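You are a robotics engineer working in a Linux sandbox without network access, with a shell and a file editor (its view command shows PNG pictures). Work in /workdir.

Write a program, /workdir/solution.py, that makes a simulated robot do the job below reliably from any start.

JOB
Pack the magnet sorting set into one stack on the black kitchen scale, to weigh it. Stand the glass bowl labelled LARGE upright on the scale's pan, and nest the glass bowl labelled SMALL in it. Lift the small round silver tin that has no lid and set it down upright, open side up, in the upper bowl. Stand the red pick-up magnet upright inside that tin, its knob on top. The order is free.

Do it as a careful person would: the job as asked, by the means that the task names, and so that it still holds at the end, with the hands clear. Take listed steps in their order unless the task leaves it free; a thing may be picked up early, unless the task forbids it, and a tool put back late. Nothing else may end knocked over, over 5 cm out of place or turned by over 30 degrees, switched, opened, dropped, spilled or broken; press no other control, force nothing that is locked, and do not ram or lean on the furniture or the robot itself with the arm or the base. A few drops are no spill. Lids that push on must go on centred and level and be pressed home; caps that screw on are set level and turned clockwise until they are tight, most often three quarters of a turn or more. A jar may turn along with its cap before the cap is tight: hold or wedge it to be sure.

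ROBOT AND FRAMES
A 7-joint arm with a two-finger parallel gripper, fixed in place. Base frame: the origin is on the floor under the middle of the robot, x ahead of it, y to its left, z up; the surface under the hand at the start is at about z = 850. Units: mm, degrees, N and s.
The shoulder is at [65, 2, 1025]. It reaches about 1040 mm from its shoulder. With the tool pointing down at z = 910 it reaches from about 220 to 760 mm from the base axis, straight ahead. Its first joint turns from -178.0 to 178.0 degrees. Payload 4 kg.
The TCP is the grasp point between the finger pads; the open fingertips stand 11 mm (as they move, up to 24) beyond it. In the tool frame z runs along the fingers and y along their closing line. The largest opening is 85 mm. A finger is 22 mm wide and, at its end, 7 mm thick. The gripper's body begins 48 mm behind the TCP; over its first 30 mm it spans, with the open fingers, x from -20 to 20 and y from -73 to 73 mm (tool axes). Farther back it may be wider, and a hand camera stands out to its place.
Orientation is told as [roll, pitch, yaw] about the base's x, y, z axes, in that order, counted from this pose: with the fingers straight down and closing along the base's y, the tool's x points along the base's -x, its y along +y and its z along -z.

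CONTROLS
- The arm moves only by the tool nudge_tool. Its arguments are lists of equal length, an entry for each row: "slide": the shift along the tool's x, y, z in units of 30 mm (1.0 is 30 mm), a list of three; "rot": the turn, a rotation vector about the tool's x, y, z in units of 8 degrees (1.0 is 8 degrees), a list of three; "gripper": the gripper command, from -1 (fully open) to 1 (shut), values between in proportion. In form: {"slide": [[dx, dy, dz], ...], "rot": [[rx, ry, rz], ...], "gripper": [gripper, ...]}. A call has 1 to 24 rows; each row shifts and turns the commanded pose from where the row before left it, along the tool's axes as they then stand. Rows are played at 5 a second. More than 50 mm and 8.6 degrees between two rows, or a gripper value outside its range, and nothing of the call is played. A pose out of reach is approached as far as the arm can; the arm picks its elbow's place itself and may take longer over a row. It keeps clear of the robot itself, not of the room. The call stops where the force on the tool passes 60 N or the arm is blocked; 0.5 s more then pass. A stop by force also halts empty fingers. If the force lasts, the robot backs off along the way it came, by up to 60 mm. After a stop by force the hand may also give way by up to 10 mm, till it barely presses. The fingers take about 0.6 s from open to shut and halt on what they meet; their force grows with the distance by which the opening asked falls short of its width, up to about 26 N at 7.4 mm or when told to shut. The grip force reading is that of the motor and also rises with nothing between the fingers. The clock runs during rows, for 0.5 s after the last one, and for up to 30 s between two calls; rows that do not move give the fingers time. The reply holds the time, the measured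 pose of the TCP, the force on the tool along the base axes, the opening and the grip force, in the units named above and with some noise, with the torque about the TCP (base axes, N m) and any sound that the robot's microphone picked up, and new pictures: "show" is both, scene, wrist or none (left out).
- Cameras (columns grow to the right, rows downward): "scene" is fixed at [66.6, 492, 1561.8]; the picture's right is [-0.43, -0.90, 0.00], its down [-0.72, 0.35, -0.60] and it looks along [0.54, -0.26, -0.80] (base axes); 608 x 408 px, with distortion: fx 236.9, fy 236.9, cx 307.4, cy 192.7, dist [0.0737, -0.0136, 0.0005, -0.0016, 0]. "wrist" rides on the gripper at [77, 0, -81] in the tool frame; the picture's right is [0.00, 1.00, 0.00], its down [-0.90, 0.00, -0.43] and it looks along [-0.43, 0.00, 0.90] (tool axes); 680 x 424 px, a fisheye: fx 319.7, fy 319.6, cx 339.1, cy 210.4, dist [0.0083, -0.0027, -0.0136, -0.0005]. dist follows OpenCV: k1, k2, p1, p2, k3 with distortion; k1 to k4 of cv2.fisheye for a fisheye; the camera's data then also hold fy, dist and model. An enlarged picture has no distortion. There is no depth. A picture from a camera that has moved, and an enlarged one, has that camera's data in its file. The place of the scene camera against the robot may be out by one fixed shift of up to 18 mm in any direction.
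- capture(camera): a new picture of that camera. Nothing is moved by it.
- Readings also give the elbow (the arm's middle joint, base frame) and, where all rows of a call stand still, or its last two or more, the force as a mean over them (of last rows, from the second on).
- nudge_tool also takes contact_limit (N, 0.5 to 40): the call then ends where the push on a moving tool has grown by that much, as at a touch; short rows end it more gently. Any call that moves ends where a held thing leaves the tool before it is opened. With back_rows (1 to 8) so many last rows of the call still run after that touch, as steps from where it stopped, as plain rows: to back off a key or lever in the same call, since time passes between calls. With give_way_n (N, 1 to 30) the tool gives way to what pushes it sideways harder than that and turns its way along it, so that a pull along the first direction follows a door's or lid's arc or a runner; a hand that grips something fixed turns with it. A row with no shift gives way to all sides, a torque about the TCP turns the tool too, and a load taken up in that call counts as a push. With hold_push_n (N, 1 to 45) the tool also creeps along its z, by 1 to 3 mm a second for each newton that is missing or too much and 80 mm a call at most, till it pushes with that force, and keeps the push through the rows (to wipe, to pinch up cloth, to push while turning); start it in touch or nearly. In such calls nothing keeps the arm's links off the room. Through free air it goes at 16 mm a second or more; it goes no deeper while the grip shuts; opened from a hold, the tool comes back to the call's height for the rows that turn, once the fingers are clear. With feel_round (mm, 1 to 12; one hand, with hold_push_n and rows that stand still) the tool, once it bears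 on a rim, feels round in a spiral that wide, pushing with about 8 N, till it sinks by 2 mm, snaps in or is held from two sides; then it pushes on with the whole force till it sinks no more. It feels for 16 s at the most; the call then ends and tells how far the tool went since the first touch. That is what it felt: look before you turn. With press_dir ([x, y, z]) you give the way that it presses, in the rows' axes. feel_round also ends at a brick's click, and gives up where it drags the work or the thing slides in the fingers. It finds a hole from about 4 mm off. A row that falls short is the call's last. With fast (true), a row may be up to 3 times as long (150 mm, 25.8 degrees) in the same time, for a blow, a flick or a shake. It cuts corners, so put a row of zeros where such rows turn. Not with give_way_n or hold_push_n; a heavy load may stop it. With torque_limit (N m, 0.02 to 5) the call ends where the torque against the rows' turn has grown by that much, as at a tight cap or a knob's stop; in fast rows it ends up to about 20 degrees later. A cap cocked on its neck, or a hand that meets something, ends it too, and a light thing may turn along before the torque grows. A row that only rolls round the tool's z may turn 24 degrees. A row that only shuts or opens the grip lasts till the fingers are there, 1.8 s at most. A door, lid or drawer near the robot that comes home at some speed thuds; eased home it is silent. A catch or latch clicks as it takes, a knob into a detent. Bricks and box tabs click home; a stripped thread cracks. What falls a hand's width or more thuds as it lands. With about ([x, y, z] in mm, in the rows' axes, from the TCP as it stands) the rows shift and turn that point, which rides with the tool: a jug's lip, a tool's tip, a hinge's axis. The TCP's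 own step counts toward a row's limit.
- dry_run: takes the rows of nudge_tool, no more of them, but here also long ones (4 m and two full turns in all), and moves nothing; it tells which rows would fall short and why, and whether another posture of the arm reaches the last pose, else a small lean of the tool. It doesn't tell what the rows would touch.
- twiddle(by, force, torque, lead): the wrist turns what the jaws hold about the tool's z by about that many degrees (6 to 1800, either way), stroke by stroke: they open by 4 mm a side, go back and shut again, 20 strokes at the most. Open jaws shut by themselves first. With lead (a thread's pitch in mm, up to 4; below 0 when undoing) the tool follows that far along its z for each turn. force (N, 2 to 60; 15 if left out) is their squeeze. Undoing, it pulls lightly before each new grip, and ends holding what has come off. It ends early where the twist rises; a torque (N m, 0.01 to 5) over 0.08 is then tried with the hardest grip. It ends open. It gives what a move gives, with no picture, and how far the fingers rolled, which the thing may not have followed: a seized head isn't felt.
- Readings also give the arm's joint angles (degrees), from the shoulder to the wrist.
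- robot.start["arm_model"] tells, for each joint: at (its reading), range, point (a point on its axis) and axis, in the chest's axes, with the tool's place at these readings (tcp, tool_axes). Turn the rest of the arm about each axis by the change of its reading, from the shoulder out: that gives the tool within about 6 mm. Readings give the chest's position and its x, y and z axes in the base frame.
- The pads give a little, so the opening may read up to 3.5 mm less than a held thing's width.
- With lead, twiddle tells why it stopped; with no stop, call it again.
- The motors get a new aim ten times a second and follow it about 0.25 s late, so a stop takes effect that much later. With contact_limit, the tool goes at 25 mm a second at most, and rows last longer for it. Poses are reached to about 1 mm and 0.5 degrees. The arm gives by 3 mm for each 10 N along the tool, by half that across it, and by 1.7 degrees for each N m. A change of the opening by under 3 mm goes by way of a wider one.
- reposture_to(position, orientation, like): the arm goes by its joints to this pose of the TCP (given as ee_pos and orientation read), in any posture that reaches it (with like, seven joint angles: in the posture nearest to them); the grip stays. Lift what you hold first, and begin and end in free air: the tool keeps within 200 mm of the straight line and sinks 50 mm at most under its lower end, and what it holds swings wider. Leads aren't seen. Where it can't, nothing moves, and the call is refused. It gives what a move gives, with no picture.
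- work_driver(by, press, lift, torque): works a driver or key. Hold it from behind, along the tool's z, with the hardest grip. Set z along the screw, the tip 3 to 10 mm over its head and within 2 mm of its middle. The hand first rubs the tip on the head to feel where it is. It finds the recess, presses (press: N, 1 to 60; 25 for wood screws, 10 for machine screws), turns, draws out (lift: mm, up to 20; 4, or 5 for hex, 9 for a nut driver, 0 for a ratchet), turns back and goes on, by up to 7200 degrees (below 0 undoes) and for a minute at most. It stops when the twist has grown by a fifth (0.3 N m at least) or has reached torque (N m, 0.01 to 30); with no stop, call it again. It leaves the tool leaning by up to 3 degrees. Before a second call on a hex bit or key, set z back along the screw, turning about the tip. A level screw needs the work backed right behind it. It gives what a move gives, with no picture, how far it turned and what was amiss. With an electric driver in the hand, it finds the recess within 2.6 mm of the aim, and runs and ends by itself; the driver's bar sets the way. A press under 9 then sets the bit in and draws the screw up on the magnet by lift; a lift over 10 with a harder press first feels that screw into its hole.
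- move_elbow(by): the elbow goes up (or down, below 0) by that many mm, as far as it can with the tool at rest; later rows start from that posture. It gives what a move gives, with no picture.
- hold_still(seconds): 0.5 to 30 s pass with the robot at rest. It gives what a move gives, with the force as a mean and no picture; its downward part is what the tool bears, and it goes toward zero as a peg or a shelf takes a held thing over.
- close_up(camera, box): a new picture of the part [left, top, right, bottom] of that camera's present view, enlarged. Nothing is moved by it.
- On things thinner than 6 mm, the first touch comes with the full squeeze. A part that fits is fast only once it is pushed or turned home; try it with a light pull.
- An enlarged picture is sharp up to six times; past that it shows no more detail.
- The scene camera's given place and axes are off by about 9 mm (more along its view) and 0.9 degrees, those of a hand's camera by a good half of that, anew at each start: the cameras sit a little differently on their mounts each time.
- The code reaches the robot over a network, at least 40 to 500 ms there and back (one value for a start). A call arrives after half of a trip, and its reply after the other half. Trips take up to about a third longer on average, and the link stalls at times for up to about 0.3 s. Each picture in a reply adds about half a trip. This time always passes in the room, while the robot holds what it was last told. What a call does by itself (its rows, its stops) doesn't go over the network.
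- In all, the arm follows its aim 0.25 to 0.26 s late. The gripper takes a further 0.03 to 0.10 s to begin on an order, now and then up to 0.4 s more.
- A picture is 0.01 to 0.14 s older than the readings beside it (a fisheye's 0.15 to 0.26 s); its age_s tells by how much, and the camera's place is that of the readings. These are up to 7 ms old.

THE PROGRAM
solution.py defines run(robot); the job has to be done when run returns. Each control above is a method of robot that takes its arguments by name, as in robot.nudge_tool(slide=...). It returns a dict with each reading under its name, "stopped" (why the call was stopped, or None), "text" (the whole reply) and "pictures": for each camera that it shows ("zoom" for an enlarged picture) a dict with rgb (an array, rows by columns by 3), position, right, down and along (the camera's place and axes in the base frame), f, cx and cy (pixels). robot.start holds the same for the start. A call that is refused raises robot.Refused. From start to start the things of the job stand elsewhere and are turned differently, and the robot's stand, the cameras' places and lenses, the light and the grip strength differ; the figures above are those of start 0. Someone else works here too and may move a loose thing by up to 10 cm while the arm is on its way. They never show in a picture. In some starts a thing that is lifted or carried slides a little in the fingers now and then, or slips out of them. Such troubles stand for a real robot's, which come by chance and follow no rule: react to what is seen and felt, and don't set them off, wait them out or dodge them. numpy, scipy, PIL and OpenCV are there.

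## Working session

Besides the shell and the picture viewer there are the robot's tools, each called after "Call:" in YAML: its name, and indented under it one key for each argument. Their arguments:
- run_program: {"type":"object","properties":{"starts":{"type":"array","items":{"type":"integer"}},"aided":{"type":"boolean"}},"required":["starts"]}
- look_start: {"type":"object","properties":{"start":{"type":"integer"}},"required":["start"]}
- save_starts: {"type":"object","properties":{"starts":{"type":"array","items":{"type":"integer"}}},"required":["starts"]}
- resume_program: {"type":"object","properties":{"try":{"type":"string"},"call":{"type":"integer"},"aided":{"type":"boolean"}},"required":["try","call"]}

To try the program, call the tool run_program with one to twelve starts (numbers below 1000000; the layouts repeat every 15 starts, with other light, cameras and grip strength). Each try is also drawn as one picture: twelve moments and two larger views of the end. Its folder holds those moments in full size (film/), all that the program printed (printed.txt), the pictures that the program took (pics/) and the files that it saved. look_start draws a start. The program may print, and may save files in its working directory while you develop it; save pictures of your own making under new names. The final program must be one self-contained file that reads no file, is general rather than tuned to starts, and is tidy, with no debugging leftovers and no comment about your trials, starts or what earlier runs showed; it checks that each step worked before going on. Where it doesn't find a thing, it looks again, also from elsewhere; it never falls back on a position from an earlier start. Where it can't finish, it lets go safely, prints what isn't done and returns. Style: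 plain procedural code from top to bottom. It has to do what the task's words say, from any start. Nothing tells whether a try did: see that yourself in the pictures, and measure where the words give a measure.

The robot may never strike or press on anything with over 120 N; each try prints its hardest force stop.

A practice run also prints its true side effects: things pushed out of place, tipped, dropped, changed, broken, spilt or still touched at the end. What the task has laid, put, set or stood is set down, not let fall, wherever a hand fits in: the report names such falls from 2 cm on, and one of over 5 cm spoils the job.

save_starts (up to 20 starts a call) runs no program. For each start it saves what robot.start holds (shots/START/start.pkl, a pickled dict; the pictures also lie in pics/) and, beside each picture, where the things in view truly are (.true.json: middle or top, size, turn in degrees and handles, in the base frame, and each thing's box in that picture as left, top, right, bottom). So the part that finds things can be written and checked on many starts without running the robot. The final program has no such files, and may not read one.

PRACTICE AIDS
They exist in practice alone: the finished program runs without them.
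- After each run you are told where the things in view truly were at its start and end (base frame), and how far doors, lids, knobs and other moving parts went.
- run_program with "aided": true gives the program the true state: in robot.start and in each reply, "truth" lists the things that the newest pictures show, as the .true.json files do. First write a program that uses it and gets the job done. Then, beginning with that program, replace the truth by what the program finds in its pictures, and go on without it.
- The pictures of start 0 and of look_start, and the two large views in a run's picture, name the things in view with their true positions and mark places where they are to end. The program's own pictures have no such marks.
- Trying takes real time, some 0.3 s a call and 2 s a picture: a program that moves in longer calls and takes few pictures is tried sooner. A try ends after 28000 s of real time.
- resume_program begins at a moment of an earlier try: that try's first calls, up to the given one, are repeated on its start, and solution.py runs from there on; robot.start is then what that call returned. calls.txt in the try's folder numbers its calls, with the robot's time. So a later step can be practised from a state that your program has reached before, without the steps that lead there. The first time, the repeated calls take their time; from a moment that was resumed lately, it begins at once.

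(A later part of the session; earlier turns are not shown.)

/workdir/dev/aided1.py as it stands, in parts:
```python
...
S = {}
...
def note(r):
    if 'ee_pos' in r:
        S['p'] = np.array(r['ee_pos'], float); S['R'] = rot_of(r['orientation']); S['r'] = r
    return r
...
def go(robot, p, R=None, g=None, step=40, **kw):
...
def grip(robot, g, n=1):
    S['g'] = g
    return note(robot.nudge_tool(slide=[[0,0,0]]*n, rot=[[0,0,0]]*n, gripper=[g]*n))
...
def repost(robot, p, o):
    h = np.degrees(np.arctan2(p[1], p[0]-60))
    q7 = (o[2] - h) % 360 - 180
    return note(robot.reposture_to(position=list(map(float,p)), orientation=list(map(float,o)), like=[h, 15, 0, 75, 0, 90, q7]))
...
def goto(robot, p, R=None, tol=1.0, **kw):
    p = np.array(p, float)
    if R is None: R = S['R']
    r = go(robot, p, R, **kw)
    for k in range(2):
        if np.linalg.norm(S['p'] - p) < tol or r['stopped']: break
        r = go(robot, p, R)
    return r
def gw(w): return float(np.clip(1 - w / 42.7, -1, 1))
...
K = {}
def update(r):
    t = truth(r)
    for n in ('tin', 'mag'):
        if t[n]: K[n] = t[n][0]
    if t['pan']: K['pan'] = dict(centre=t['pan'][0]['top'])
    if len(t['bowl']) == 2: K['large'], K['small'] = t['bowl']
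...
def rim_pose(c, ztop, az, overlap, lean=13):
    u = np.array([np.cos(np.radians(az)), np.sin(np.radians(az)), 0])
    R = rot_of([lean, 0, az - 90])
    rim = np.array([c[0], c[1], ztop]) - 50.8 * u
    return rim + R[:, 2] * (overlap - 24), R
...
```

View /workdir/v/a.png

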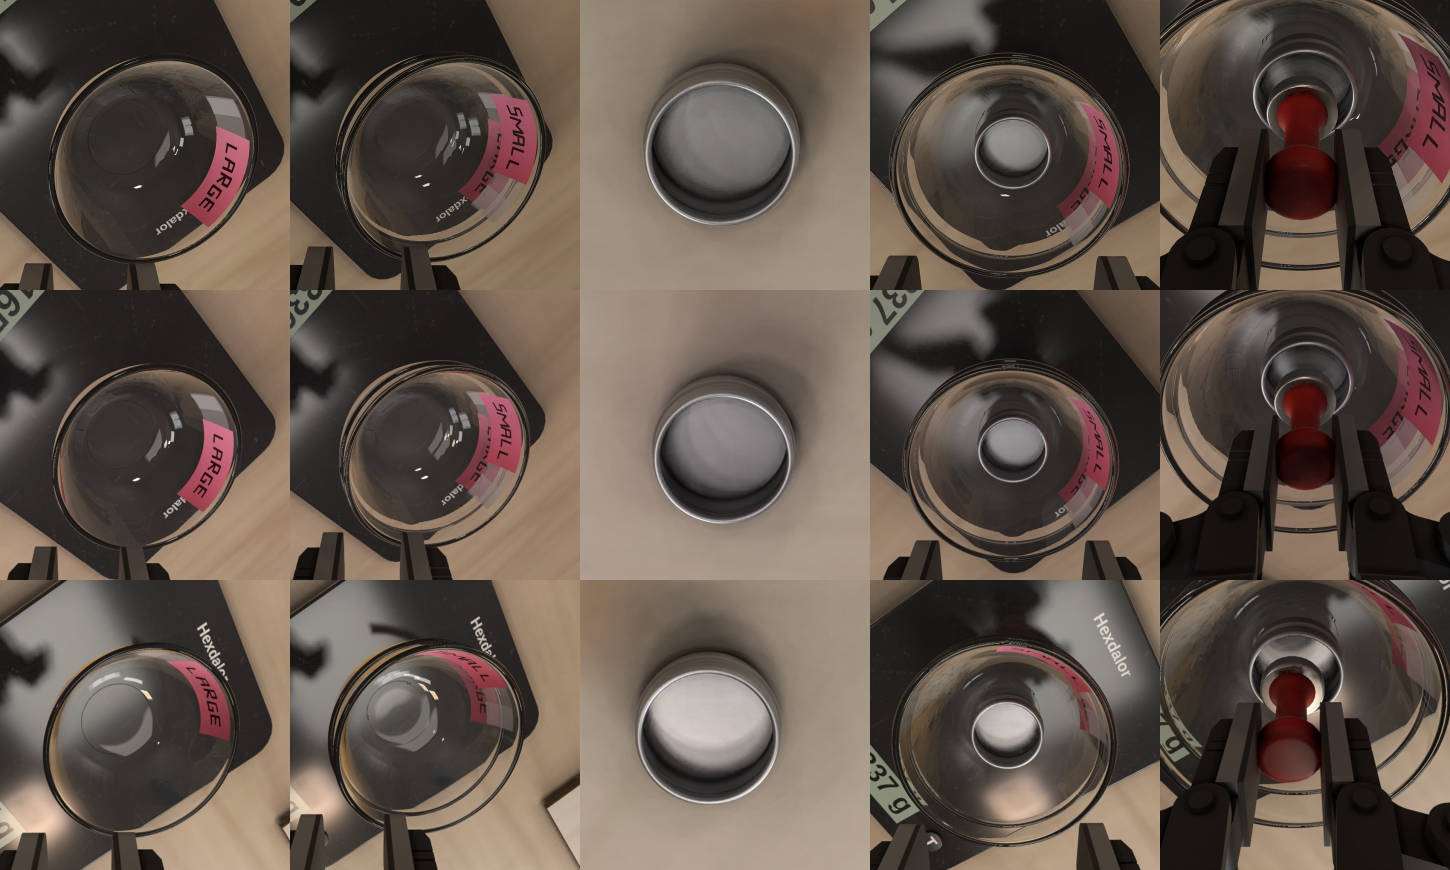

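Call:
run_program:
  starts: [3,4,5,6,7,9,10,11,12,13,14,15]
  aided: true

```text
start 3: the program ran to its end; ended at 154 s after 144 calls; force stops 0; side effects: none; picture: runs/009_start3/film.png
truly, at the start (base frame, mm): glass bowl middle [731.0, 240.0, 890.0], turned -90.0 degrees; kitchen scale pan top [368.0, 415.0, 868.0], turned -90.0 degrees; glass bowl middle [499.0, -34.0, 890.0], turned -90.0 degrees; silver disc tin middle [542.0, 142.0, 871.0], turned 85.0 degrees; pick-up magnet middle [341.0, 86.0, 872.0], turned 72.0 degrees; plywood base board middle [619.0, 105.0, 856.0], turned -85.0 degrees; kitchen scale tare button middle [264.0, 360.0, 869.0], slid to -0.0 (shut 0.0, open 2.0); tied cable bundle middle [607.0, -132.0, 861.0], turned -90.0 degrees; kitchen scale middle [350.0, 415.0, 859.0], turned -90.0 degrees
truly, at the end (base frame, mm): glass bowl middle [366.0, 412.0, 896.0], turned -55.0 degrees; kitchen scale pan top [368.0, 415.0, 868.0], turned -90.0 degrees; glass bowl middle [366.0, 412.0, 910.0], turned -33.0 degrees; silver disc tin middle [368.0, 410.0, 896.0], turned 122.0 degrees; pick-up magnet middle [368.0, 408.0, 914.0], turned 109.0 degrees; kitchen scale middle [350.0, 415.0, 859.0], turned -90.0 degrees; kitchen scale tare button middle [264.0, 360.0, 869.0], slid to -0.0 (shut 0.0, open 2.0); blue binder clip jaw middle [683.0, 490.0, 856.0], turned to -0.0 degrees (shut 0.0, open 38.0); blue binder clip middle [683.0, 490.0, 854.0], turned -150.0 degrees; eraser middle [685.0, 595.0, 856.0], turned -82.0 degrees; plywood base board middle [619.0, 105.0, 856.0], turned -85.0 degrees; cell tester test button middle [490.0, 794.0, 876.0], slid to -0.0 (shut 0.0, open 5.0)
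truly, parts that move: kitchen scale tare button slides from 0 (shut) to 2 (open) mm: -0 at the start, -0 to -0 on the way, -0 at the end; bend of the ribbon cable turns from -80 (shut) to 80 (open) degrees: 0 at the start, 0 to 0 on the way, 0 at the end; bend of the ribbon cable turns from -80 (shut) to 80 (open) degrees: 0 at the start, 0 to 0 on the way, 0 at the end; bend of the ribbon cable turns from -80 (shut) to 80 (open) degrees: 0 at the start, 0 to 0 on the way, 0 at the end; bend of the ribbon cable turns from -80 (shut) to 80 (open) degrees: 0.1 at the start, 0.1 to 0.1 on the way, 0.1 at the end; bend of the ribbon cable turns from -80 (shut) to 80 (open) degrees: 0.1 at the start, 0.1 to 0.1 on the way, 0.1 at the end; bend of the ribbon cable turns from -80 (shut) to 80 (open) degrees: -0 at the start, -0 to -0 on the way, -0 at the end; blue binder clip jaw turns from 0 (shut) to 38 (open) degrees: -0 at the start, -0 to -0 on the way, -0 at the end

start 4: the program ran to its end; ended at 76 s after 72 calls; force stops 0; side effects: none; picture: runs/009_start4/film.png
truly, at the start (base frame, mm): glass bowl middle [731.0, 190.0, 890.0], turned -90.0 degrees; kitchen scale pan top [368.0, 365.0, 868.0], turned -90.0 degrees; glass bowl middle [499.0, -84.0, 890.0], turned -90.0 degrees; silver disc tin middle [562.0, 134.0, 871.0], turned -8.0 degrees; pick-up magnet middle [266.0, 227.0, 872.0], turned -154.0 degrees; plywood base board middle [619.0, 55.0, 856.0], turned -85.0 degrees; bend of the ribbon cable middle [723.0, -11.0, 870.0], turned to 0.0 degrees (shut -80.0, open 80.0); tied cable bundle middle [607.0, -182.0, 861.0], turned -90.0 degrees; bend of the ribbon cable middle [746.0, -70.0, 884.0], turned to 0.0 degrees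 (shut -80.0, open 80.0); kitchen scale tare button middle [264.0, 310.0, 869.0], slid to -0.0 (shut 0.0, open 2.0); kitchen scale middle [350.0, 365.0, 859.0], turned -90.0 degrees; bend of the ribbon cable middle [741.0, -125.0, 879.0], turned to 0.1 degrees (shut -80.0, open 80.0); bend of the ribbon cable middle [721.0, -173.0, 869.0], turned to 0.1 degrees (shut -80.0, open 80.0); bend of the ribbon cable middle [728.0, -212.0, 889.0], turned to -0.0 degrees (shut -80.0, open 80.0); red magnet lead middle [714.0, -205.0, 859.0]
truly, at the end (base frame, mm): glass bowl middle [368.0, 365.0, 896.0], turned -54.0 degrees; glass bowl middle [442.0, -78.0, 885.0], turned -85.0 degrees; silver disc tin middle [562.0, 134.0, 871.0], turned -8.0 degrees; pick-up magnet middle [266.0, 227.0, 872.0], turned -154.0 degrees; tied cable bundle middle [607.0, -182.0, 861.0], turned -90.0 degrees; plywood base board middle [619.0, 55.0, 856.0], turned -85.0 degrees; bend of the ribbon cable middle [723.0, -11.0, 870.0], turned to 0.0 degrees (shut -80.0, open 80.0); video cable middle [663.0, -268.0, 862.0]; bend of the ribbon cable middle [721.0, -173.0, 869.0], turned to 0.1 degrees (shut -80.0, open 80.0); bend of the ribbon cable middle [746.0, -70.0, 884.0], turned to 0.0 degrees (shut -80.0, open 80.0); red magnet lead middle [714.0, -205.0, 859.0]; bend of the ribbon cable middle [741.0, -125.0, 879.0], turned to 0.1 degrees (shut -80.0, open 80.0); foam screen wiper middle [480.0, -420.0, 865.0]; bend of the ribbon cable middle [728.0, -212.0, 889.0], turned to -0.0 degrees (shut -80.0, open 80.0); bend of the ribbon cable middle [763.0, -206.0, 898.0], turned to 0.0 degrees (shut -80.0, open 80.0); kitchen scale tare button middle [264.0, 310.0, 869.0], slid to -0.0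 (shut 0.0, open 2.0)
truly, parts that move: bend of the ribbon cable turns from -80 (shut) to 80 (open) degrees: 0 at the start, 0 to 0 on the way, 0 at the end; bend of the ribbon cable turns from -80 (shut) to 80 (open) degrees: 0 at the start, 0 to 0 on the way, 0 at the end; kitchen scale tare button slides from 0 (shut) to 2 (open) mm: -0 at the start, -0 to -0 on the way, -0 at the end; bend of the ribbon cable turns from -80 (shut) to 80 (open) degrees: 0.1 at the start, 0.1 to 0.1 on the way, 0.1 at the end; bend of the ribbon cable turns from -80 (shut) to 80 (open) degrees: 0.1 at the start, 0.1 to 0.1 on the way, 0.1 at the end; bend of the ribbon cable turns from -80 (shut) to 80 (open) degrees: -0 at the start, -0 to -0 on the way, -0 at the end; bend of the ribbon cable turns from -80 (shut) to 80 (open) degrees: -0 at the start, -0 to -0 on the way, -0 at the end; blue binder clip jaw turns from 0 (shut) to 38 (open) degrees: -0 at the start, -0 to -0 on the way, -0 at the end

start 5: the program ran to its end; ended at 183 s after 138 calls; force stops 0; side effects: none; picture: runs/009_start5/film.png
truly, at the start (base frame, mm): glass bowl middle [731.0, 290.0, 890.0], turned -90.0 degrees; kitchen scale pan top [368.0, 465.0, 868.0], turned -90.0 degrees; glass bowl middle [499.0, 16.0, 890.0], turned -90.0 degrees; silver disc tin middle [516.0, 232.0, 871.0], turned -60.0 degrees; pick-up magnet middle [363.0, 170.0, 872.0], turned -95.0 degrees; kitchen scale tare button middle [264.0, 410.0, 869.0], slid to -0.0 (shut 0.0, open 2.0); kitchen scale middle [350.0, 465.0, 859.0], turned -90.0 degrees; plywood base board middle [619.0, 155.0, 856.0], turned -85.0 degrees
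truly, at the end (base frame, mm): glass bowl middle [369.0, 466.0, 896.0], turned -56.0 degrees; kitchen scale pan top [368.0, 465.0, 868.0], turned -90.0 degrees; glass bowl middle [369.0, 466.0, 911.0], turned -35.0 degrees; silver disc tin middle [370.0, 466.0, 897.0], turned -30.0 degrees; pick-up magnet middle [371.0, 467.0, 915.0], turned -78.0 degrees; kitchen scale middle [350.0, 465.0, 859.0], turned -90.0 degrees; kitchen scale tare button middle [264.0, 410.0, 869.0], slid to -0.0 (shut 0.0, open 2.0); blue binder clip jaw middle [683.0, 540.0, 856.0], turned to -0.0 degrees (shut 0.0, open 38.0); blue binder clip middle [683.0, 540.0, 854.0], turned -150.0 degrees; eraser middle [685.0, 645.0, 856.0], turned -82.0 degrees; cell tester test button middle [490.0, 844.0, 876.0], slid to -0.0 (shut 0.0, open 5.0); plywood base board middle [619.0, 155.0, 856.0], turned -85.0 degrees
truly, parts that move: kitchen scale tare button slides from 0 (shut) to 2 (open) mm: -0 at the start, -0 to -0 on the way, -0 at the end; bend of the ribbon cable turns from -80 (shut) to 80 (open) degrees: 0 at the start, 0 to 0 on the way, 0 at the end; bend of the ribbon cable turns from -80 (shut) to 80 (open) degrees: -0 at the start, -0 to -0 on the way, -0 at the end; bend of the ribbon cable turns from -80 (shut) to 80 (open) degrees: 0 at the start, 0 to 0 on the way, 0 at the end; bend of the ribbon cable turns from -80 (shut) to 80 (open) degrees: 0.1 at the start, 0.1 to 0.1 on the way, 0.1 at the end; bend of the ribbon cable turns from -80 (shut) to 80 (open) degrees: 0.1 at the start, 0.1 to 0.1 on the way, 0.1 at the end; bend of the ribbon cable turns from -80 (shut) to 80 (open) degrees: 0 at the start, 0 to 0 on the way, 0 at the end; bend of the ribbon cable turns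 from -80 (shut) to 80 (open) degrees: 0 at the start, 0 to 0 on the way, 0 at the end

start 6: the program ran to its end; ended at 135 s after 157 calls; force stops 0; side effects: none; picture: runs/009_start6/film.png
truly, at the start (base frame, mm): glass bowl middle [781.0, 290.0, 890.0], turned -90.0 degrees; kitchen scale pan top [418.0, 465.0, 868.0], turned -90.0 degrees; glass bowl middle [549.0, 16.0, 890.0], turned -90.0 degrees; silver disc tin middle [601.0, 205.0, 871.0], turned -110.0 degrees; pick-up magnet middle [292.0, 142.0, 872.0], turned 23.0 degrees; kitchen scale tare button middle [314.0, 410.0, 869.0], slid to -0.0 (shut 0.0, open 2.0); kitchen scale middle [400.0, 465.0, 859.0], turned -90.0 degrees; plywood base board middle [669.0, 155.0, 856.0], turned -85.0 degrees
truly, at the end (base frame, mm): glass bowl middle [419.0, 466.0, 896.0], turned -68.0 degrees; kitchen scale pan top [418.0, 465.0, 868.0], turned -90.0 degrees; glass bowl middle [419.0, 466.0, 912.0], turned -41.0 degrees; silver disc tin middle [420.0, 467.0, 899.0], turned -79.0 degrees; pick-up magnet middle [422.0, 467.0, 916.0], turned 44.0 degrees; kitchen scale middle [400.0, 465.0, 859.0], turned -90.0 degrees; kitchen scale tare button middle [314.0, 410.0, 869.0], slid to -0.0 (shut 0.0, open 2.0); blue binder clip jaw middle [733.0, 540.0, 856.0], turned to -0.0 degrees (shut 0.0, open 38.0); blue binder clip middle [733.0, 540.0, 854.0], turned -150.0 degrees; eraser middle [735.0, 645.0, 856.0], turned -82.0 degrees; cell tester test button middle [540.0, 844.0, 876.0], slid to -0.0 (shut 0.0, open 5.0); plywood base board middle [669.0, 155.0, 856.0], turned -85.0 degrees
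truly, parts that move: kitchen scale tare button slides from 0 (shut) to 2 (open) mm: -0 at the start, -0 to -0 on the way, -0 at the end; blue binder clip jaw turns from 0 (shut) to 38 (open) degrees: -0 at the start, -0 to -0 on the way, -0 at the end; blue binder clip lever turns from 0 (shut) to 160 (open) degrees: -0 at the start, -0 to -0 on the way, -0 at the end; blue binder clip lever turns from 0 (shut) to 160 (open) degrees: -0 at the start, -0 to -0 on the way, -0 at the end; bend of the ribbon cable turns from -80 (shut) to 80 (open) degrees: 0 at the start, 0 to 0 on the way, 0 at the end; left clip arm turns from -50 (shut) to 60 (open) degrees: -0 at the start, -0 to -0 on the way, -0 at the end; magnifier turns from -60 (shut) to 35 (open) degrees: 0 at the start, 0 to 0 on the way, 0 at the end; bend of the ribbon cable turns from -80 (shut) to 80 (open) degrees: 0 at the start, 0 to 0 on the way, 0 at the end

start 7: the program ran to its end; ended at 170 s after 141 calls; force stops 0; side effects: none; picture: runs/009_start7/film.png
truly, at the start (base frame, mm): glass bowl middle [731.0, 190.0, 890.0], turned -90.0 degrees; kitchen scale pan top [368.0, 365.0, 868.0], turned -90.0 degrees; glass bowl middle [499.0, -84.0, 890.0], turned -90.0 degrees; silver disc tin middle [517.0, 118.0, 871.0], turned -100.0 degrees; pick-up magnet middle [321.0, 179.0, 872.0], turned -177.0 degrees; kitchen scale tare button middle [264.0, 310.0, 869.0], slid to -0.0 (shut 0.0, open 2.0); kitchen scale middle [350.0, 365.0, 859.0], turned -90.0 degrees; plywood base board middle [619.0, 55.0, 856.0], turned -85.0 degrees; blue binder clip jaw middle [683.0, 440.0, 856.0], turned to -0.0 degrees (shut 0.0, open 38.0)
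truly, at the end (base frame, mm): glass bowl middle [369.0, 365.0, 896.0], turned -57.0 degrees; kitchen scale pan top [368.0, 365.0, 868.0], turned -90.0 degrees; glass bowl middle [368.0, 365.0, 913.0], turned -29.0 degrees; silver disc tin middle [369.0, 366.0, 899.0], turned -65.0 degrees; pick-up magnet middle [370.0, 367.0, 916.0], turned -161.0 degrees; kitchen scale middle [350.0, 365.0, 859.0], turned -90.0 degrees; kitchen scale tare button middle [264.0, 310.0, 869.0], slid to -0.0 (shut 0.0, open 2.0); blue binder clip jaw middle [683.0, 440.0, 856.0], turned to -0.0 degrees (shut 0.0, open 38.0); blue binder clip middle [683.0, 440.0, 854.0], turned -150.0 degrees; eraser middle [685.0, 545.0, 856.0], turned -82.0 degrees; cell tester test button middle [490.0, 744.0, 876.0], slid to -0.0 (shut 0.0, open 5.0); plywood base board middle [619.0, 55.0, 856.0], turned -85.0 degrees
truly, parts that move: kitchen scale tare button slides from 0 (shut) to 2 (open) mm: -0 at the start, -0 to -0 on the way, -0 at the end; blue binder clip jaw turns from 0 (shut) to 38 (open) degrees: -0 at the start, -0 to -0 on the way, -0 at the end; bend of the ribbon cable turns from -80 (shut) to 80 (open) degrees: 0 at the start, 0 to 0 on the way, 0 at the end; bend of the ribbon cable turns from -80 (shut) to 80 (open) degrees: 0 at the start, 0 to 0 on the way, 0 at the end; bend of the ribbon cable turns from -80 (shut) to 80 (open) degrees: 0.1 at the start, 0.1 to 0.1 on the way, 0.1 at the end; bend of the ribbon cable turns from -80 (shut) to 80 (open) degrees: -0 at the start, -0 to -0 on the way, 0 at the end; blue binder clip lever turns from 0 (shut) to 160 (open) degrees: -0 at the start, -0 to -0 on the way, -0 at the end; blue binder clip lever turns from 0 (shut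) to 160 (open) degrees: -0 at the start, -0 to -0 on the way, -0 at the end

start 9: the program ran to its end; ended at 136 s after 147 calls; force stops 0; side effects: none; picture: runs/009_start9/film.png
truly, at the start (base frame, mm): glass bowl middle [731.0, 240.0, 890.0], turned -90.0 degrees; kitchen scale pan top [368.0, 415.0, 868.0], turned -90.0 degrees; glass bowl middle [499.0, -34.0, 890.0], turned -90.0 degrees; silver disc tin middle [552.0, 140.0, 871.0], turned 37.0 degrees; pick-up magnet middle [252.0, 142.0, 872.0], turned 121.0 degrees; plywood base board middle [619.0, 105.0, 856.0], turned -85.0 degrees; kitchen scale tare button middle [264.0, 360.0, 869.0], slid to -0.0 (shut 0.0, open 2.0); kitchen scale middle [350.0, 415.0, 859.0], turned -90.0 degrees; bend of the ribbon cable middle [723.0, 39.0, 870.0], turned to 0.0 degrees (shut -80.0, open 80.0)
truly, at the end (base frame, mm): glass bowl middle [368.0, 412.0, 896.0], turned -55.0 degrees; kitchen scale pan top [368.0, 415.0, 868.0], turned -90.0 degrees; glass bowl middle [368.0, 412.0, 910.0], turned -33.0 degrees; silver disc tin middle [371.0, 409.0, 896.0], turned 74.0 degrees; pick-up magnet middle [371.0, 407.0, 914.0], turned 131.0 degrees; kitchen scale middle [350.0, 415.0, 859.0], turned -90.0 degrees; kitchen scale tare button middle [264.0, 360.0, 869.0], slid to -0.0 (shut 0.0, open 2.0); blue binder clip jaw middle [683.0, 490.0, 856.0], turned to -0.0 degrees (shut 0.0, open 38.0); blue binder clip middle [683.0, 490.0, 854.0], turned -150.0 degrees; eraser middle [685.0, 595.0, 856.0], turned -82.0 degrees; plywood base board middle [619.0, 105.0, 856.0], turned -85.0 degrees; cell tester test button middle [490.0, 794.0, 876.0], slid to -0.0 (shut 0.0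, open 5.0)
truly, parts that move: kitchen scale tare button slides from 0 (shut) to 2 (open) mm: -0 at the start, -0 to -0 on the way, -0 at the end; bend of the ribbon cable turns from -80 (shut) to 80 (open) degrees: 0 at the start, 0 to 0 on the way, -0 at the end; bend of the ribbon cable turns from -80 (shut) to 80 (open) degrees: 0 at the start, 0 to 0 on the way, 0 at the end; bend of the ribbon cable turns from -80 (shut) to 80 (open) degrees: 0 at the start, 0 to 0 on the way, 0 at the end; bend of the ribbon cable turns from -80 (shut) to 80 (open) degrees: 0.1 at the start, 0.1 to 0.1 on the way, 0.1 at the end; bend of the ribbon cable turns from -80 (shut) to 80 (open) degrees: 0.1 at the start, 0.1 to 0.1 on the way, 0.1 at the end; bend of the ribbon cable turns from -80 (shut) to 80 (open) degrees: -0 at the start, -0 to -0 on the way, -0 at the end; blue binder clip jaw turns from 0 (shut) to 38 (open) degrees: -0 at the start, -0 to -0 on the way, -0 at the end

start 10: the program ran to its end; ended at 138 s after 139 calls; force stops 0; side effects: none; picture: runs/009_start10/film.png
truly, at the start (base frame, mm): glass bowl middle [781.0, 240.0, 890.0], turned -90.0 degrees; kitchen scale pan top [418.0, 415.0, 868.0], turned -90.0 degrees; glass bowl middle [549.0, -34.0, 890.0], turned -90.0 degrees; silver disc tin middle [619.0, 190.0, 871.0], turned -89.0 degrees; pick-up magnet middle [427.0, 300.0, 872.0], turned -113.0 degrees; kitchen scale tare button middle [314.0, 360.0, 869.0], slid to -0.0 (shut 0.0, open 2.0); kitchen scale middle [400.0, 415.0, 859.0], turned -90.0 degrees
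truly, at the end (base frame, mm): glass bowl middle [419.0, 416.0, 896.0], turned -61.0 degrees; kitchen scale pan top [418.0, 415.0, 868.0], turned -90.0 degrees; glass bowl middle [419.0, 416.0, 910.0], turned -39.0 degrees; silver disc tin middle [420.0, 416.0, 896.0], turned -58.0 degrees; pick-up magnet middle [421.0, 416.0, 914.0], turned -103.0 degrees; kitchen scale middle [400.0, 415.0, 859.0], turned -90.0 degrees; kitchen scale tare button middle [314.0, 360.0, 869.0], slid to -0.0 (shut 0.0, open 2.0); blue binder clip jaw middle [733.0, 490.0, 856.0], turned to -0.0 degrees (shut 0.0, open 38.0); blue binder clip middle [733.0, 490.0, 854.0], turned -150.0 degrees; eraser middle [735.0, 595.0, 856.0], turned -82.0 degrees; cell tester plunger contact middle [486.0, 793.0, 869.0], slid to 0.0 (shut 0.0, open 7.0); cell tester test button middle [540.0, 794.0, 876.0], slid to -0.0 (shut 0.0, open 5.0); plywood base board middle [669.0, 105.0, 856.0], turned -85.0 degrees
truly, parts that move: kitchen scale tare button slides from 0 (shut) to 2 (open) mm: -0 at the start, -0 to -0 on the way, -0 at the end; blue binder clip jaw turns from 0 (shut) to 38 (open) degrees: -0 at the start, -0 to -0 on the way, -0 at the end; blue binder clip lever turns from 0 (shut) to 160 (open) degrees: -0 at the start, -0 to -0 on the way, -0 at the end; blue binder clip lever turns from 0 (shut) to 160 (open) degrees: -0 at the start, -0 to -0 on the way, -0 at the end; bend of the ribbon cable turns from -80 (shut) to 80 (open) degrees: 0 at the start, 0 to 0 on the way, 0 at the end; left clip arm turns from -50 (shut) to 60 (open) degrees: -0 at the start, -0 to -0 on the way, -0 at the end; magnifier turns from -60 (shut) to 35 (open) degrees: 0 at the start, 0 to 0 on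 the way, 0 at the end; helping hands cross bar turns from -20 (shut) to 20 (open) degrees: 0 at the start, 0 to 0 on the way, 0 at the end

start 11: the program ran to its end; ended at 138 s after 155 calls; force stops 0; side effects: none; picture: runs/009_start11/film.png
truly, at the start (base frame, mm): glass bowl middle [731.0, 190.0, 890.0], turned -90.0 degrees; kitchen scale pan top [368.0, 365.0, 868.0], turned -90.0 degrees; glass bowl middle [499.0, -84.0, 890.0], turned -90.0 degrees; silver disc tin middle [569.0, 152.0, 871.0], turned 133.0 degrees; pick-up magnet middle [229.0, 158.0, 872.0], turned -166.0 degrees; tied cable bundle middle [607.0, -182.0, 861.0], turned -90.0 degrees
truly, at the end (base frame, mm): glass bowl middle [368.0, 365.0, 896.0], turned -57.0 degrees; kitchen scale pan top [368.0, 365.0, 868.0], turned -90.0 degrees; glass bowl middle [368.0, 365.0, 912.0], turned -39.0 degrees; silver disc tin middle [368.0, 365.0, 899.0], turned 166.0 degrees; pick-up magnet middle [371.0, 365.0, 916.0], turned -159.0 degrees; kitchen scale middle [350.0, 365.0, 859.0], turned -90.0 degrees; kitchen scale tare button middle [264.0, 310.0, 869.0], slid to -0.0 (shut 0.0, open 2.0); blue binder clip jaw middle [683.0, 440.0, 856.0], turned to -0.0 degrees (shut 0.0, open 38.0); blue binder clip middle [683.0, 440.0, 854.0], turned -150.0 degrees; eraser middle [685.0, 545.0, 856.0], turned -82.0 degrees; cell tester plunger contact middle [436.0, 743.0, 869.0], slid to 0.0 (shut 0.0, open 7.0); cell tester test button middle [490.0, 744.0, 876.0], slid to -0.0 (shut 0.0, open 5.0); plywood base board middle [619.0, 55.0, 856.0], turned -85.0 degrees
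truly, parts that move: kitchen scale tare button slides from 0 (shut) to 2 (open) mm: -0 at the start, -0 to -0 on the way, -0 at the end; bend of the ribbon cable turns from -80 (shut) to 80 (open) degrees: 0 at the start, 0 to 0 on the way, 0 at the end; bend of the ribbon cable turns from -80 (shut) to 80 (open) degrees: 0 at the start, 0 to 0 on the way, 0 at the end; bend of the ribbon cable turns from -80 (shut) to 80 (open) degrees: 0.1 at the start, 0.1 to 0.1 on the way, 0.1 at the end; bend of the ribbon cable turns from -80 (shut) to 80 (open) degrees: -0 at the start, -0 to -0 on the way, -0 at the end; blue binder clip jaw turns from 0 (shut) to 38 (open) degrees: -0 at the start, -0 to -0 on the way, -0 at the end; blue binder clip lever turns from 0 (shut) to 160 (open) degrees: -0 at the start, -0 to -0 on the way, -0 at the end; left clip arm turns from -50 (shut) to 60 (open) degrees: -0 at the start, -0 to -0 on the way, -0 at the end

start 12: the program ran to its end; ended at 137 s after 159 calls; force stops 0; side effects: none; picture: runs/009_start12/film.png
truly, at the start (base frame, mm): glass bowl middle [781.0, 240.0, 890.0], turned -90.0 degrees; kitchen scale pan top [418.0, 415.0, 868.0], turned -90.0 degrees; glass bowl middle [549.0, -34.0, 890.0], turned -90.0 degrees; silver disc tin middle [595.0, 194.0, 871.0], turned 126.0 degrees; pick-up magnet middle [456.0, -6.0, 872.0], turned -54.0 degrees; kitchen scale tare button middle [314.0, 360.0, 869.0], slid to -0.0 (shut 0.0, open 2.0); kitchen scale middle [400.0, 415.0, 859.0], turned -90.0 degrees
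truly, at the end (base frame, mm): glass bowl middle [419.0, 417.0, 896.0], turned -58.0 degrees; kitchen scale pan top [418.0, 415.0, 868.0], turned -90.0 degrees; glass bowl middle [419.0, 417.0, 912.0], turned 13.0 degrees; silver disc tin middle [419.0, 417.0, 899.0], turned 151.0 degrees; pick-up magnet middle [419.0, 418.0, 916.0], turned -3.0 degrees; kitchen scale middle [400.0, 415.0, 859.0], turned -90.0 degrees; kitchen scale tare button middle [314.0, 360.0, 869.0], slid to -0.0 (shut 0.0, open 2.0); blue binder clip jaw middle [733.0, 490.0, 856.0], turned to -0.0 degrees (shut 0.0, open 38.0); blue binder clip middle [733.0, 490.0, 854.0], turned -150.0 degrees; eraser middle [735.0, 595.0, 856.0], turned -82.0 degrees; cell tester test button middle [540.0, 794.0, 876.0], slid to -0.0 (shut 0.0, open 5.0); plywood base board middle [669.0, 105.0, 856.0], turned -85.0 degrees
truly, parts that move: kitchen scale tare button slides from 0 (shut) to 2 (open) mm: -0 at the start, -0 to -0 on the way, -0 at the end; blue binder clip jaw turns from 0 (shut) to 38 (open) degrees: -0 at the start, -0 to -0 on the way, -0 at the end; blue binder clip lever turns from 0 (shut) to 160 (open) degrees: -0 at the start, -0 to -0 on the way, -0 at the end; blue binder clip lever turns from 0 (shut) to 160 (open) degrees: -0 at the start, -0 to -0 on the way, -0 at the end; blue binder clip lever turns from 0 (shut) to 160 (open) degrees: -0 at the start, -0 to -0 on the way, -0 at the end; bend of the ribbon cable turns from -80 (shut) to 80 (open) degrees: 0 at the start, 0 to 0 on the way, 0 at the end; left clip arm turns from -50 (shut) to 60 (open) degrees: -0 at the start, -0 to -0 on the way, -0 at the end; magnifier turns from -60 (shut) to 35 (open) degrees: 0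 at the start, 0 to 0 on the way, 0 at the end

start 13: the program ran to its end; ended at 175 s after 162 calls; force stops 0; side effects: none; picture: runs/009_start13/film.png
truly, at the start (base frame, mm): glass bowl middle [731.0, 291.0, 890.0], turned -90.0 degrees; kitchen scale pan top [368.0, 465.0, 868.0], turned -90.0 degrees; glass bowl middle [499.0, 16.0, 890.0], turned -90.0 degrees; silver disc tin middle [541.0, 249.0, 871.0], turned 101.0 degrees; pick-up magnet middle [285.0, 264.0, 872.0], turned -139.0 degrees; kitchen scale tare button middle [264.0, 410.0, 869.0], slid to -0.0 (shut 0.0, open 2.0); kitchen scale middle [350.0, 465.0, 859.0], turned -90.0 degrees
truly, at the end (base frame, mm): glass bowl middle [368.0, 468.0, 896.0], turned -58.0 degrees; kitchen scale pan top [368.0, 465.0, 868.0], turned -90.0 degrees; glass bowl middle [368.0, 468.0, 914.0], turned -43.0 degrees; silver disc tin middle [368.0, 468.0, 900.0], turned 129.0 degrees; pick-up magnet middle [367.0, 469.0, 918.0], turned -132.0 degrees; kitchen scale middle [350.0, 465.0, 859.0], turned -90.0 degrees; kitchen scale tare button middle [264.0, 410.0, 869.0], slid to -0.0 (shut 0.0, open 2.0); blue binder clip middle [683.0, 540.0, 854.0], turned -150.0 degrees; eraser middle [685.0, 645.0, 856.0], turned -82.0 degrees; cell tester test button middle [490.0, 844.0, 876.0], slid to -0.0 (shut 0.0, open 5.0); plywood base board middle [619.0, 155.0, 856.0], turned -85.0 degrees
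truly, parts that move: kitchen scale tare button slides from 0 (shut) to 2 (open) mm: -0 at the start, -0 to -0 on the way, -0 at the end; bend of the ribbon cable turns from -80 (shut) to 80 (open) degrees: 0 at the start, 0 to 0 on the way, 0 at the end; bend of the ribbon cable turns from -80 (shut) to 80 (open) degrees: -0 at the start, -0 to -0 on the way, -0 at the end; bend of the ribbon cable turns from -80 (shut) to 80 (open) degrees: 0 at the start, 0 to 0 on the way, 0 at the end; bend of the ribbon cable turns from -80 (shut) to 80 (open) degrees: 0.1 at the start, 0.1 to 0.1 on the way, 0.1 at the end; bend of the ribbon cable turns from -80 (shut) to 80 (open) degrees: 0.1 at the start, 0.1 to 0.1 on the way, 0.1 at the end; bend of the ribbon cable turns from -80 (shut) to 80 (open) degrees: 0 at the start, 0 to 0 on the way, 0 at the end; bend of the ribbon cable turns from -80 (shut) to 80 (open) degrees: 0 at the start, 0 to 0 on the way, 0 at the end

start 14: the program ran to its end; ended at 148 s after 137 calls; force stops 0; side effects: none; picture: runs/009_start14/film.png
truly, at the start (base frame, mm): glass bowl middle [731.0, 190.0, 890.0], turned -90.0 degrees; kitchen scale pan top [368.0, 365.0, 868.0], turned -90.0 degrees; glass bowl middle [499.0, -84.0, 890.0], turned -90.0 degrees; silver disc tin middle [561.0, 121.0, 871.0], turned -80.0 degrees; pick-up magnet middle [181.0, 206.0, 872.0], turned 31.0 degrees; plywood base board middle [619.0, 55.0, 856.0], turned -85.0 degrees; kitchen scale tare button middle [264.0, 310.0, 869.0], slid to -0.0 (shut 0.0, open 2.0); kitchen scale middle [350.0, 365.0, 859.0], turned -90.0 degrees; tied cable bundle middle [607.0, -182.0, 861.0], turned -90.0 degrees
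truly, at the end (base frame, mm): glass bowl middle [367.0, 364.0, 896.0], turned -56.0 degrees; kitchen scale pan top [368.0, 365.0, 868.0], turned -90.0 degrees; glass bowl middle [367.0, 364.0, 912.0], turned -30.0 degrees; silver disc tin middle [367.0, 363.0, 898.0], turned -43.0 degrees; pick-up magnet middle [368.0, 364.0, 916.0], turned 22.0 degrees; kitchen scale middle [350.0, 365.0, 859.0], turned -90.0 degrees; kitchen scale tare button middle [264.0, 310.0, 869.0], slid to -0.0 (shut 0.0, open 2.0); blue binder clip jaw middle [683.0, 440.0, 856.0], turned to -0.0 degrees (shut 0.0, open 38.0); blue binder clip middle [683.0, 440.0, 854.0], turned -150.0 degrees; eraser middle [685.0, 545.0, 856.0], turned -82.0 degrees; cell tester test button middle [490.0, 744.0, 876.0], slid to -0.0 (shut 0.0, open 5.0); plywood base board middle [619.0, 55.0, 856.0], turned -85.0 degrees
truly, parts that move: kitchen scale tare button slides from 0 (shut) to 2 (open) mm: -0 at the start, -0 to -0 on the way, -0 at the end; bend of the ribbon cable turns from -80 (shut) to 80 (open) degrees: 0 at the start, 0 to 0 on the way, 0 at the end; bend of the ribbon cable turns from -80 (shut) to 80 (open) degrees: 0 at the start, 0 to 0 on the way, 0 at the end; bend of the ribbon cable turns from -80 (shut) to 80 (open) degrees: 0.1 at the start, 0.1 to 0.1 on the way, 0.1 at the end; bend of the ribbon cable turns from -80 (shut) to 80 (open) degrees: -0 at the start, -0 to -0 on the way, -0 at the end; blue binder clip jaw turns from 0 (shut) to 38 (open) degrees: -0 at the start, -0 to -0 on the way, -0 at the end; blue binder clip lever turns from 0 (shut) to 160 (open) degrees: -0 at the start, -0 to -0 on the way, -0 at the end; left clip arm turns from -50 (shut) to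 60 (open) degrees: -0 at the start, -0 to -0 on the way, -0 at the end

start 15: the program ran to its end; ended at 132 s after 136 calls; force stops 0; side effects: none; picture: runs/009_start15/film.png
truly, at the start (base frame, mm): glass bowl middle [731.0, 290.0, 890.0], turned -90.0 degrees; kitchen scale pan top [368.0, 465.0, 868.0], turned -90.0 degrees; glass bowl middle [499.0, 16.0, 890.0], turned -90.0 degrees; silver disc tin middle [548.0, 254.0, 871.0], turned 61.0 degrees; pick-up magnet middle [325.0, 316.0, 872.0], turned -118.0 degrees; plywood base board middle [619.0, 155.0, 856.0], turned -85.0 degrees; tied cable bundle middle [607.0, -82.0, 861.0], turned -90.0 degrees
truly, at the end (base frame, mm): glass bowl middle [369.0, 466.0, 896.0], turned -58.0 degrees; kitchen scale pan top [368.0, 465.0, 868.0], turned -90.0 degrees; glass bowl middle [369.0, 466.0, 910.0], turned -35.0 degrees; silver disc tin middle [370.0, 465.0, 896.0], turned 90.0 degrees; pick-up magnet middle [370.0, 466.0, 914.0], turned -111.0 degrees; kitchen scale middle [350.0, 465.0, 859.0], turned -90.0 degrees; kitchen scale tare button middle [264.0, 410.0, 869.0], slid to -0.0 (shut 0.0, open 2.0); blue binder clip middle [683.0, 540.0, 854.0], turned -150.0 degrees; eraser middle [685.0, 645.0, 856.0], turned -82.0 degrees; cell tester test button middle [490.0, 844.0, 876.0], slid to -0.0 (shut 0.0, open 5.0); plywood base board middle [619.0, 155.0, 856.0], turned -85.0 degrees
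truly, parts that move: bend of the ribbon cable turns from -80 (shut) to 80 (open) degrees: 0 at the start, 0 to 0 on the way, 0 at the end; kitchen scale tare button slides from 0 (shut) to 2 (open) mm: -0 at the start, -0 to -0 on the way, -0 at the end; bend of the ribbon cable turns from -80 (shut) to 80 (open) degrees: -0 at the start, -0 to -0 on the way, -0 at the end; bend of the ribbon cable turns from -80 (shut) to 80 (open) degrees: 0 at the start, 0 to 0 on the way, 0 at the end; bend of the ribbon cable turns from -80 (shut) to 80 (open) degrees: 0.1 at the start, 0.1 to 0.1 on the way, 0.1 at the end; bend of the ribbon cable turns from -80 (shut) to 80 (open) degrees: 0.1 at the start, 0.1 to 0.1 on the way, 0.1 at the end; bend of the ribbon cable turns from -80 (shut) to 80 (open) degrees: 0 at the start, 0 to 0 on the way, 0 at the end; bend of the ribbon cable turns from -80 (shut) to 80 (open) degrees: 0 at the start, 0 to 0 on the way, 0 at the end
```

```bash
cd /workdir; grep -E "MOVED|LOST|TIPPED|^lost" runs/009_start*/out.txt | cut -c1-330
```

```text
runs/009_start11/out.txt:MOVED hover small [499. -84. 890.] [535.0, -2.0, 890.0]
runs/009_start12/out.txt:MOVED at small [549. -34. 890.] [564.0, 66.0, 892.0]
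runs/009_start12/out.txt:LOST on lift -0.02, -0.01, 0.01]
runs/009_start12/out.txt:lost small t 67.3 at [542.  58. 890.] in hand [ -5.5   5.5 115.4] tilt 0 w 0.0
runs/009_start13/out.txt:LOST on way elbow: [266.8, 151.9, 1359.3]
runs/009_start13/out.txt:lost tin t 112.3 at [504. 296. 871.] in hand [-163.5  -36.1  108.3] tilt 0 w 0.3
runs/009_start4/out.txt:LOST on lift e: [-0.03, -0.01, 0.03]
runs/009_start4/out.txt:lost small t 67.4 at [442. -78. 885.] in hand [ -6.  -29.2 113.3] tilt 21 w 0.2
runs/009_start4/out.txt:TIPPED small {'name': 'glass bowl', 'centre': [442.0, -78.0, 885.0], 'size': [105.0, 105.0, 56.0], 'yaw': -85.0, 'tilt': 21, 'foot_top_z': [839.0, 930.0]}
runs/009_start5/out.txt:MOVED hover mag [363. 170. 872.] [291.0, 185.0, 872.0]
runs/009_start6/out.txt:LOST on way 
runs/009_start6/out.txt:lost large t 41.9 at [663. 335. 884.] in hand [-114.7   68.2   86.8] tilt 19 w 0.1
runs/009_start9/out.txt:MOVED hover mag [252. 142. 872.] [271.0, 190.0, 872.0]
```

```bash
cd /workdir; grep -A12 "^grip small" runs/009_start4/out.txt | grep -vE "^(chest|elbow|joint)" | cut -c1-220 | head -9; echo; grep -B2 -A14 "LOST" runs/009_start6/out.txt | grep -vE "^(chest|elbow|joint)"| cut -c1-220; echo;  grep -B3 -A16 "LOST" runs/009_start12/out.txt | grep -vE "^(chest|elbow|joint)"| cut -c1-140 | head -14; echo; grep -B3 -A8 "LOST" runs/009_start13/out.txt | grep -vE "^(chest|elbow|joint)"| cut -c1-140
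python3 - <<'EOF'
import re,glob,numpy as np
for f in sorted(glob.glob('/workdir/runs/00[89]_*/out.txt')):
    ref=None
    for l in open(f):
        m=re.match(r'(grip|lifted|over|low|down) (\w+) t .* in hand \[(.*)\] tilt (\d+) w (.*)',l)
        if not m: continue
        v=np.array(m[3].split(),float)
        if m[1]=='grip': ref=v; continue
        if (np.linalg.norm(v-ref)>3.6 or int(m[4])>2) and float(m[5])>2: print(f.split('/')[3],m[1],m[2],v-ref,m[4],m[5])
EOF
```

```text
grip small t 66.0 at [499. -84. 890.] in hand [-0.2 43.4 49.6] tilt 0 w 3.8
lifted small t 67.4 at [442. -78. 885.] in hand [ -6.  -29.2 113.3] tilt 21 w 0.2
LOST on lift e: [-0.03, -0.01, 0.03]
grip_width: 0.2
grasp_force: 18.3
lost small t 67.4 at [442. -78. 885.] in hand [ -6.  -29.2 113.3] tilt 21 w 0.2
TIPPED small {'name': 'glass bowl', 'centre': [442.0, -78.0, 885.0], 'size': [105.0, 105.0, 56.0], 'yaw': -85.0, 'tilt': 21, 'foot_top_z': [839.0, 930.0]}

STOP stopped in row 8: the held thing left the tool; the commanded pose is now the measured one
over large t 41.9 at [663. 335. 884.] in hand [-114.7   68.2   86.8] tilt 19 w 0.1
LOST on way 
stopped in row 8: the held thing left the tool; the commanded pose is now the measured one
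lost large t 41.9 at [663. 335. 884.] in hand [-114.7   68.2   86.8] tilt 19 w 0.1
grip large t 51.4 at [663. 335. 884.] in hand [-0.6 43.  41.1] tilt 19 w 5.5
lifted large t 52.4 at [664. 330. 927.] in hand [-5.6 41.7 37. ] tilt 14 w 5.5
over large t 54.6 at [416. 460. 926.] in hand [-2.4 41.5 37.8] tilt 9 w 5.5
low large t 57.3 at [419. 466. 918.] in hand [-2.8 42.1 38.2] tilt 10 w 5.5
STOP stopped in row 12: the force on the tool changed by as much as was asked; the commanded pose now lies on the row's line, as far along as the tool got
down large t 60.6 at [419. 468. 898.] in hand [-1.6 41.8 39.3] tilt 6 w 4.6
after large t 63.8 at [421. 466. 896.] in hand [ -6.   25.2 144.8] tilt 0 w 20.1
grip small t 72.2 at [549.  16. 890.] in hand [ 0.6 42.7 50.2] tilt 0 w 5.0

MOVED at small [549. -34. 890.] [564.0, 66.0, 892.0]
grip small t 66.0 at [564.  64. 890.] in hand [-1.8 42.7 52.4] tilt 0 w 4.1
lifted small t 67.3 at [542.  58. 890.] in hand [ -5.5   5.5 115.4] tilt 0 w 0.0
LOST on lift -0.02, -0.01, 0.01]
grip_width: 0.0
grasp_force: 32.5
lost small t 67.3 at [542.  58. 890.] in hand [ -5.5   5.5 115.4] tilt 0 w 0.0
grip small t 74.7 at [542.  58. 890.] in hand [ 0.4 43.4 50.5] tilt 0 w 4.6
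lifted small t 76.1 at [541.  57. 962.] in hand [-0.4 42.4 51. ] tilt 1 w 4.6
over small t 79.4 at [418. 413. 961.] in hand [-0.4 41.6 50.9] tilt 1 w 4.6
low small t 82.6 at [418. 415. 931.] in hand [-0.2 41.  51. ] tilt 1 w 4.0
STOP stopped in row 13: the force on the tool changed by as much as was asked; the commanded pose now lies on the row's line, as far along a
down small t 86.0 at [419. 417. 912.] in hand [ 0.1 42.2 51. ] tilt 0 w 4.1
after small t 89.0 at [419. 417. 912.] in hand [ -0.5  32.2 127.8] tilt 0 w 20.1

lifted tin t 109.5 at [540. 249. 960.] in hand [-0.7 -0.2 21. ] tilt 1 w 40.2
STOP stopped in row 7: the held thing left the tool; the commanded pose is now the measured one
over tin t 112.3 at [504. 296. 871.] in hand [-163.5  -36.1  108.3] tilt 0 w 0.3
LOST on way elbow: [266.8, 151.9, 1359.3]
stopped in row 7: the held thing left the tool; the commanded pose is now the measured one
lost tin t 112.3 at [504. 296. 871.] in hand [-163.5  -36.1  108.3] tilt 0 w 0.3
grip tin t 127.4 at [504. 296. 871.] in hand [-0.5 -0.5 21.1] tilt 0 w 40.2
lifted tin t 129.1 at [504. 298. 960.] in hand [-0.2 -0.3 20.3] tilt 1 w 40.2
over tin t 131.8 at [368. 466. 960.] in hand [ 0.1 -0.7 21.3] tilt 1 w 40.2
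009_start12 over tin [-0.4 -0.8 -4.5] 0 39.2
009_start12 low tin [-0.6 -0.4 -5.2] 0 39.2
009_start12 down tin [-0.2 -0.8 -4.4] 0 39.2
009_start13 over small [ 0.5 -2.2  3.3] 2 4.1
009_start13 low small [ 0.7 -1.8  4. ] 3 4.1
009_start6 lifted large [-5.  -1.3 -4.1] 14 5.5
009_start6 over large [-1.8 -1.5 -3.3] 9 5.5
009_start6 low large [-2.2 -0.9 -2.9] 10 5.5
009_start6 down large [-1.  -1.2 -1.8] 6 4.6
009_start9 lifted large [-0.9  0.  10.5] 1 5.1
009_start9 over large [ 0.8 -0.5 10.7] 1 5.1
009_start9 low large [-0.3 -0.8 10.7] 1 5.1
009_start9 down large [-0.2  0.  10.8] 1 5.1
009_start9 lifted mag [-0.2 -0.3 -1.6] 4 20.4
009_start9 over mag [ 0.3 -0.5 -1.2] 5 20.4
009_start9 low mag [ 0.3 -0.9 -1.3] 5 20.4
009_start9 down mag [-0.5 -0.6 -1.1] 5 20.4
```

```bash
cd /workdir; sed -n '1,/^def run(robot)/p' dev/aided1.py | head -n -1 > solution.py; cat >> solution.py <<'EOF'
def run(robot):
    note(robot.start); S['g'] = -1; update(robot.start)
    repost(robot, [450,-50,1050], [0,0,-100])
    def look(): update(robot.close_up(camera='wrist', box=[0,0,680,424]))
    first = True
    for ov, da in [(24, 0)] + [(o, a) for o in (13, 17, 21) for a in (0, 6, 12, 18)]:
        look(); c = np.array(K['small']['centre']); az = -10 + da
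        p, R = rim_pose(c, c[2] + 28, az, ov)
        go(robot, p + [0,0,40], R, g=gw(30)); goto(robot, p, R)
        r = grip(robot, 1); w, f = r['grip_width'], r['grasp_force']; look(); a = S['R'].T @ (np.array(K['small']['centre']) - S['p'])
        go(robot, S['p'] + [0,0,25], R, step=12)
        q = np.array([400, -20, p[2] + 25])
        for d in ([0,60,0],[0,-30,0],[0,0,0]): go(robot, q + d - [50,0,0], R)
        look(); b = S['R'].T @ (np.array(K['small']['centre']) - S['p'])
        print(ov, da, 'w', w, f, S['r']['grip_width'], 'slid', np.round(b - a, 1), 'tilt', K['small']['tilt'], 'yaw', K['small']['yaw'] - az)
        if S['r']['grip_width'] > 2: go(robot, S['p'] - [0,0,K['small']['centre'][2] - 878 + 1], R, step=10)
        grip(robot, gw(30)); go(robot, S['p'] + [0,0,50], R)
EOF
```

```text
(no output)
```

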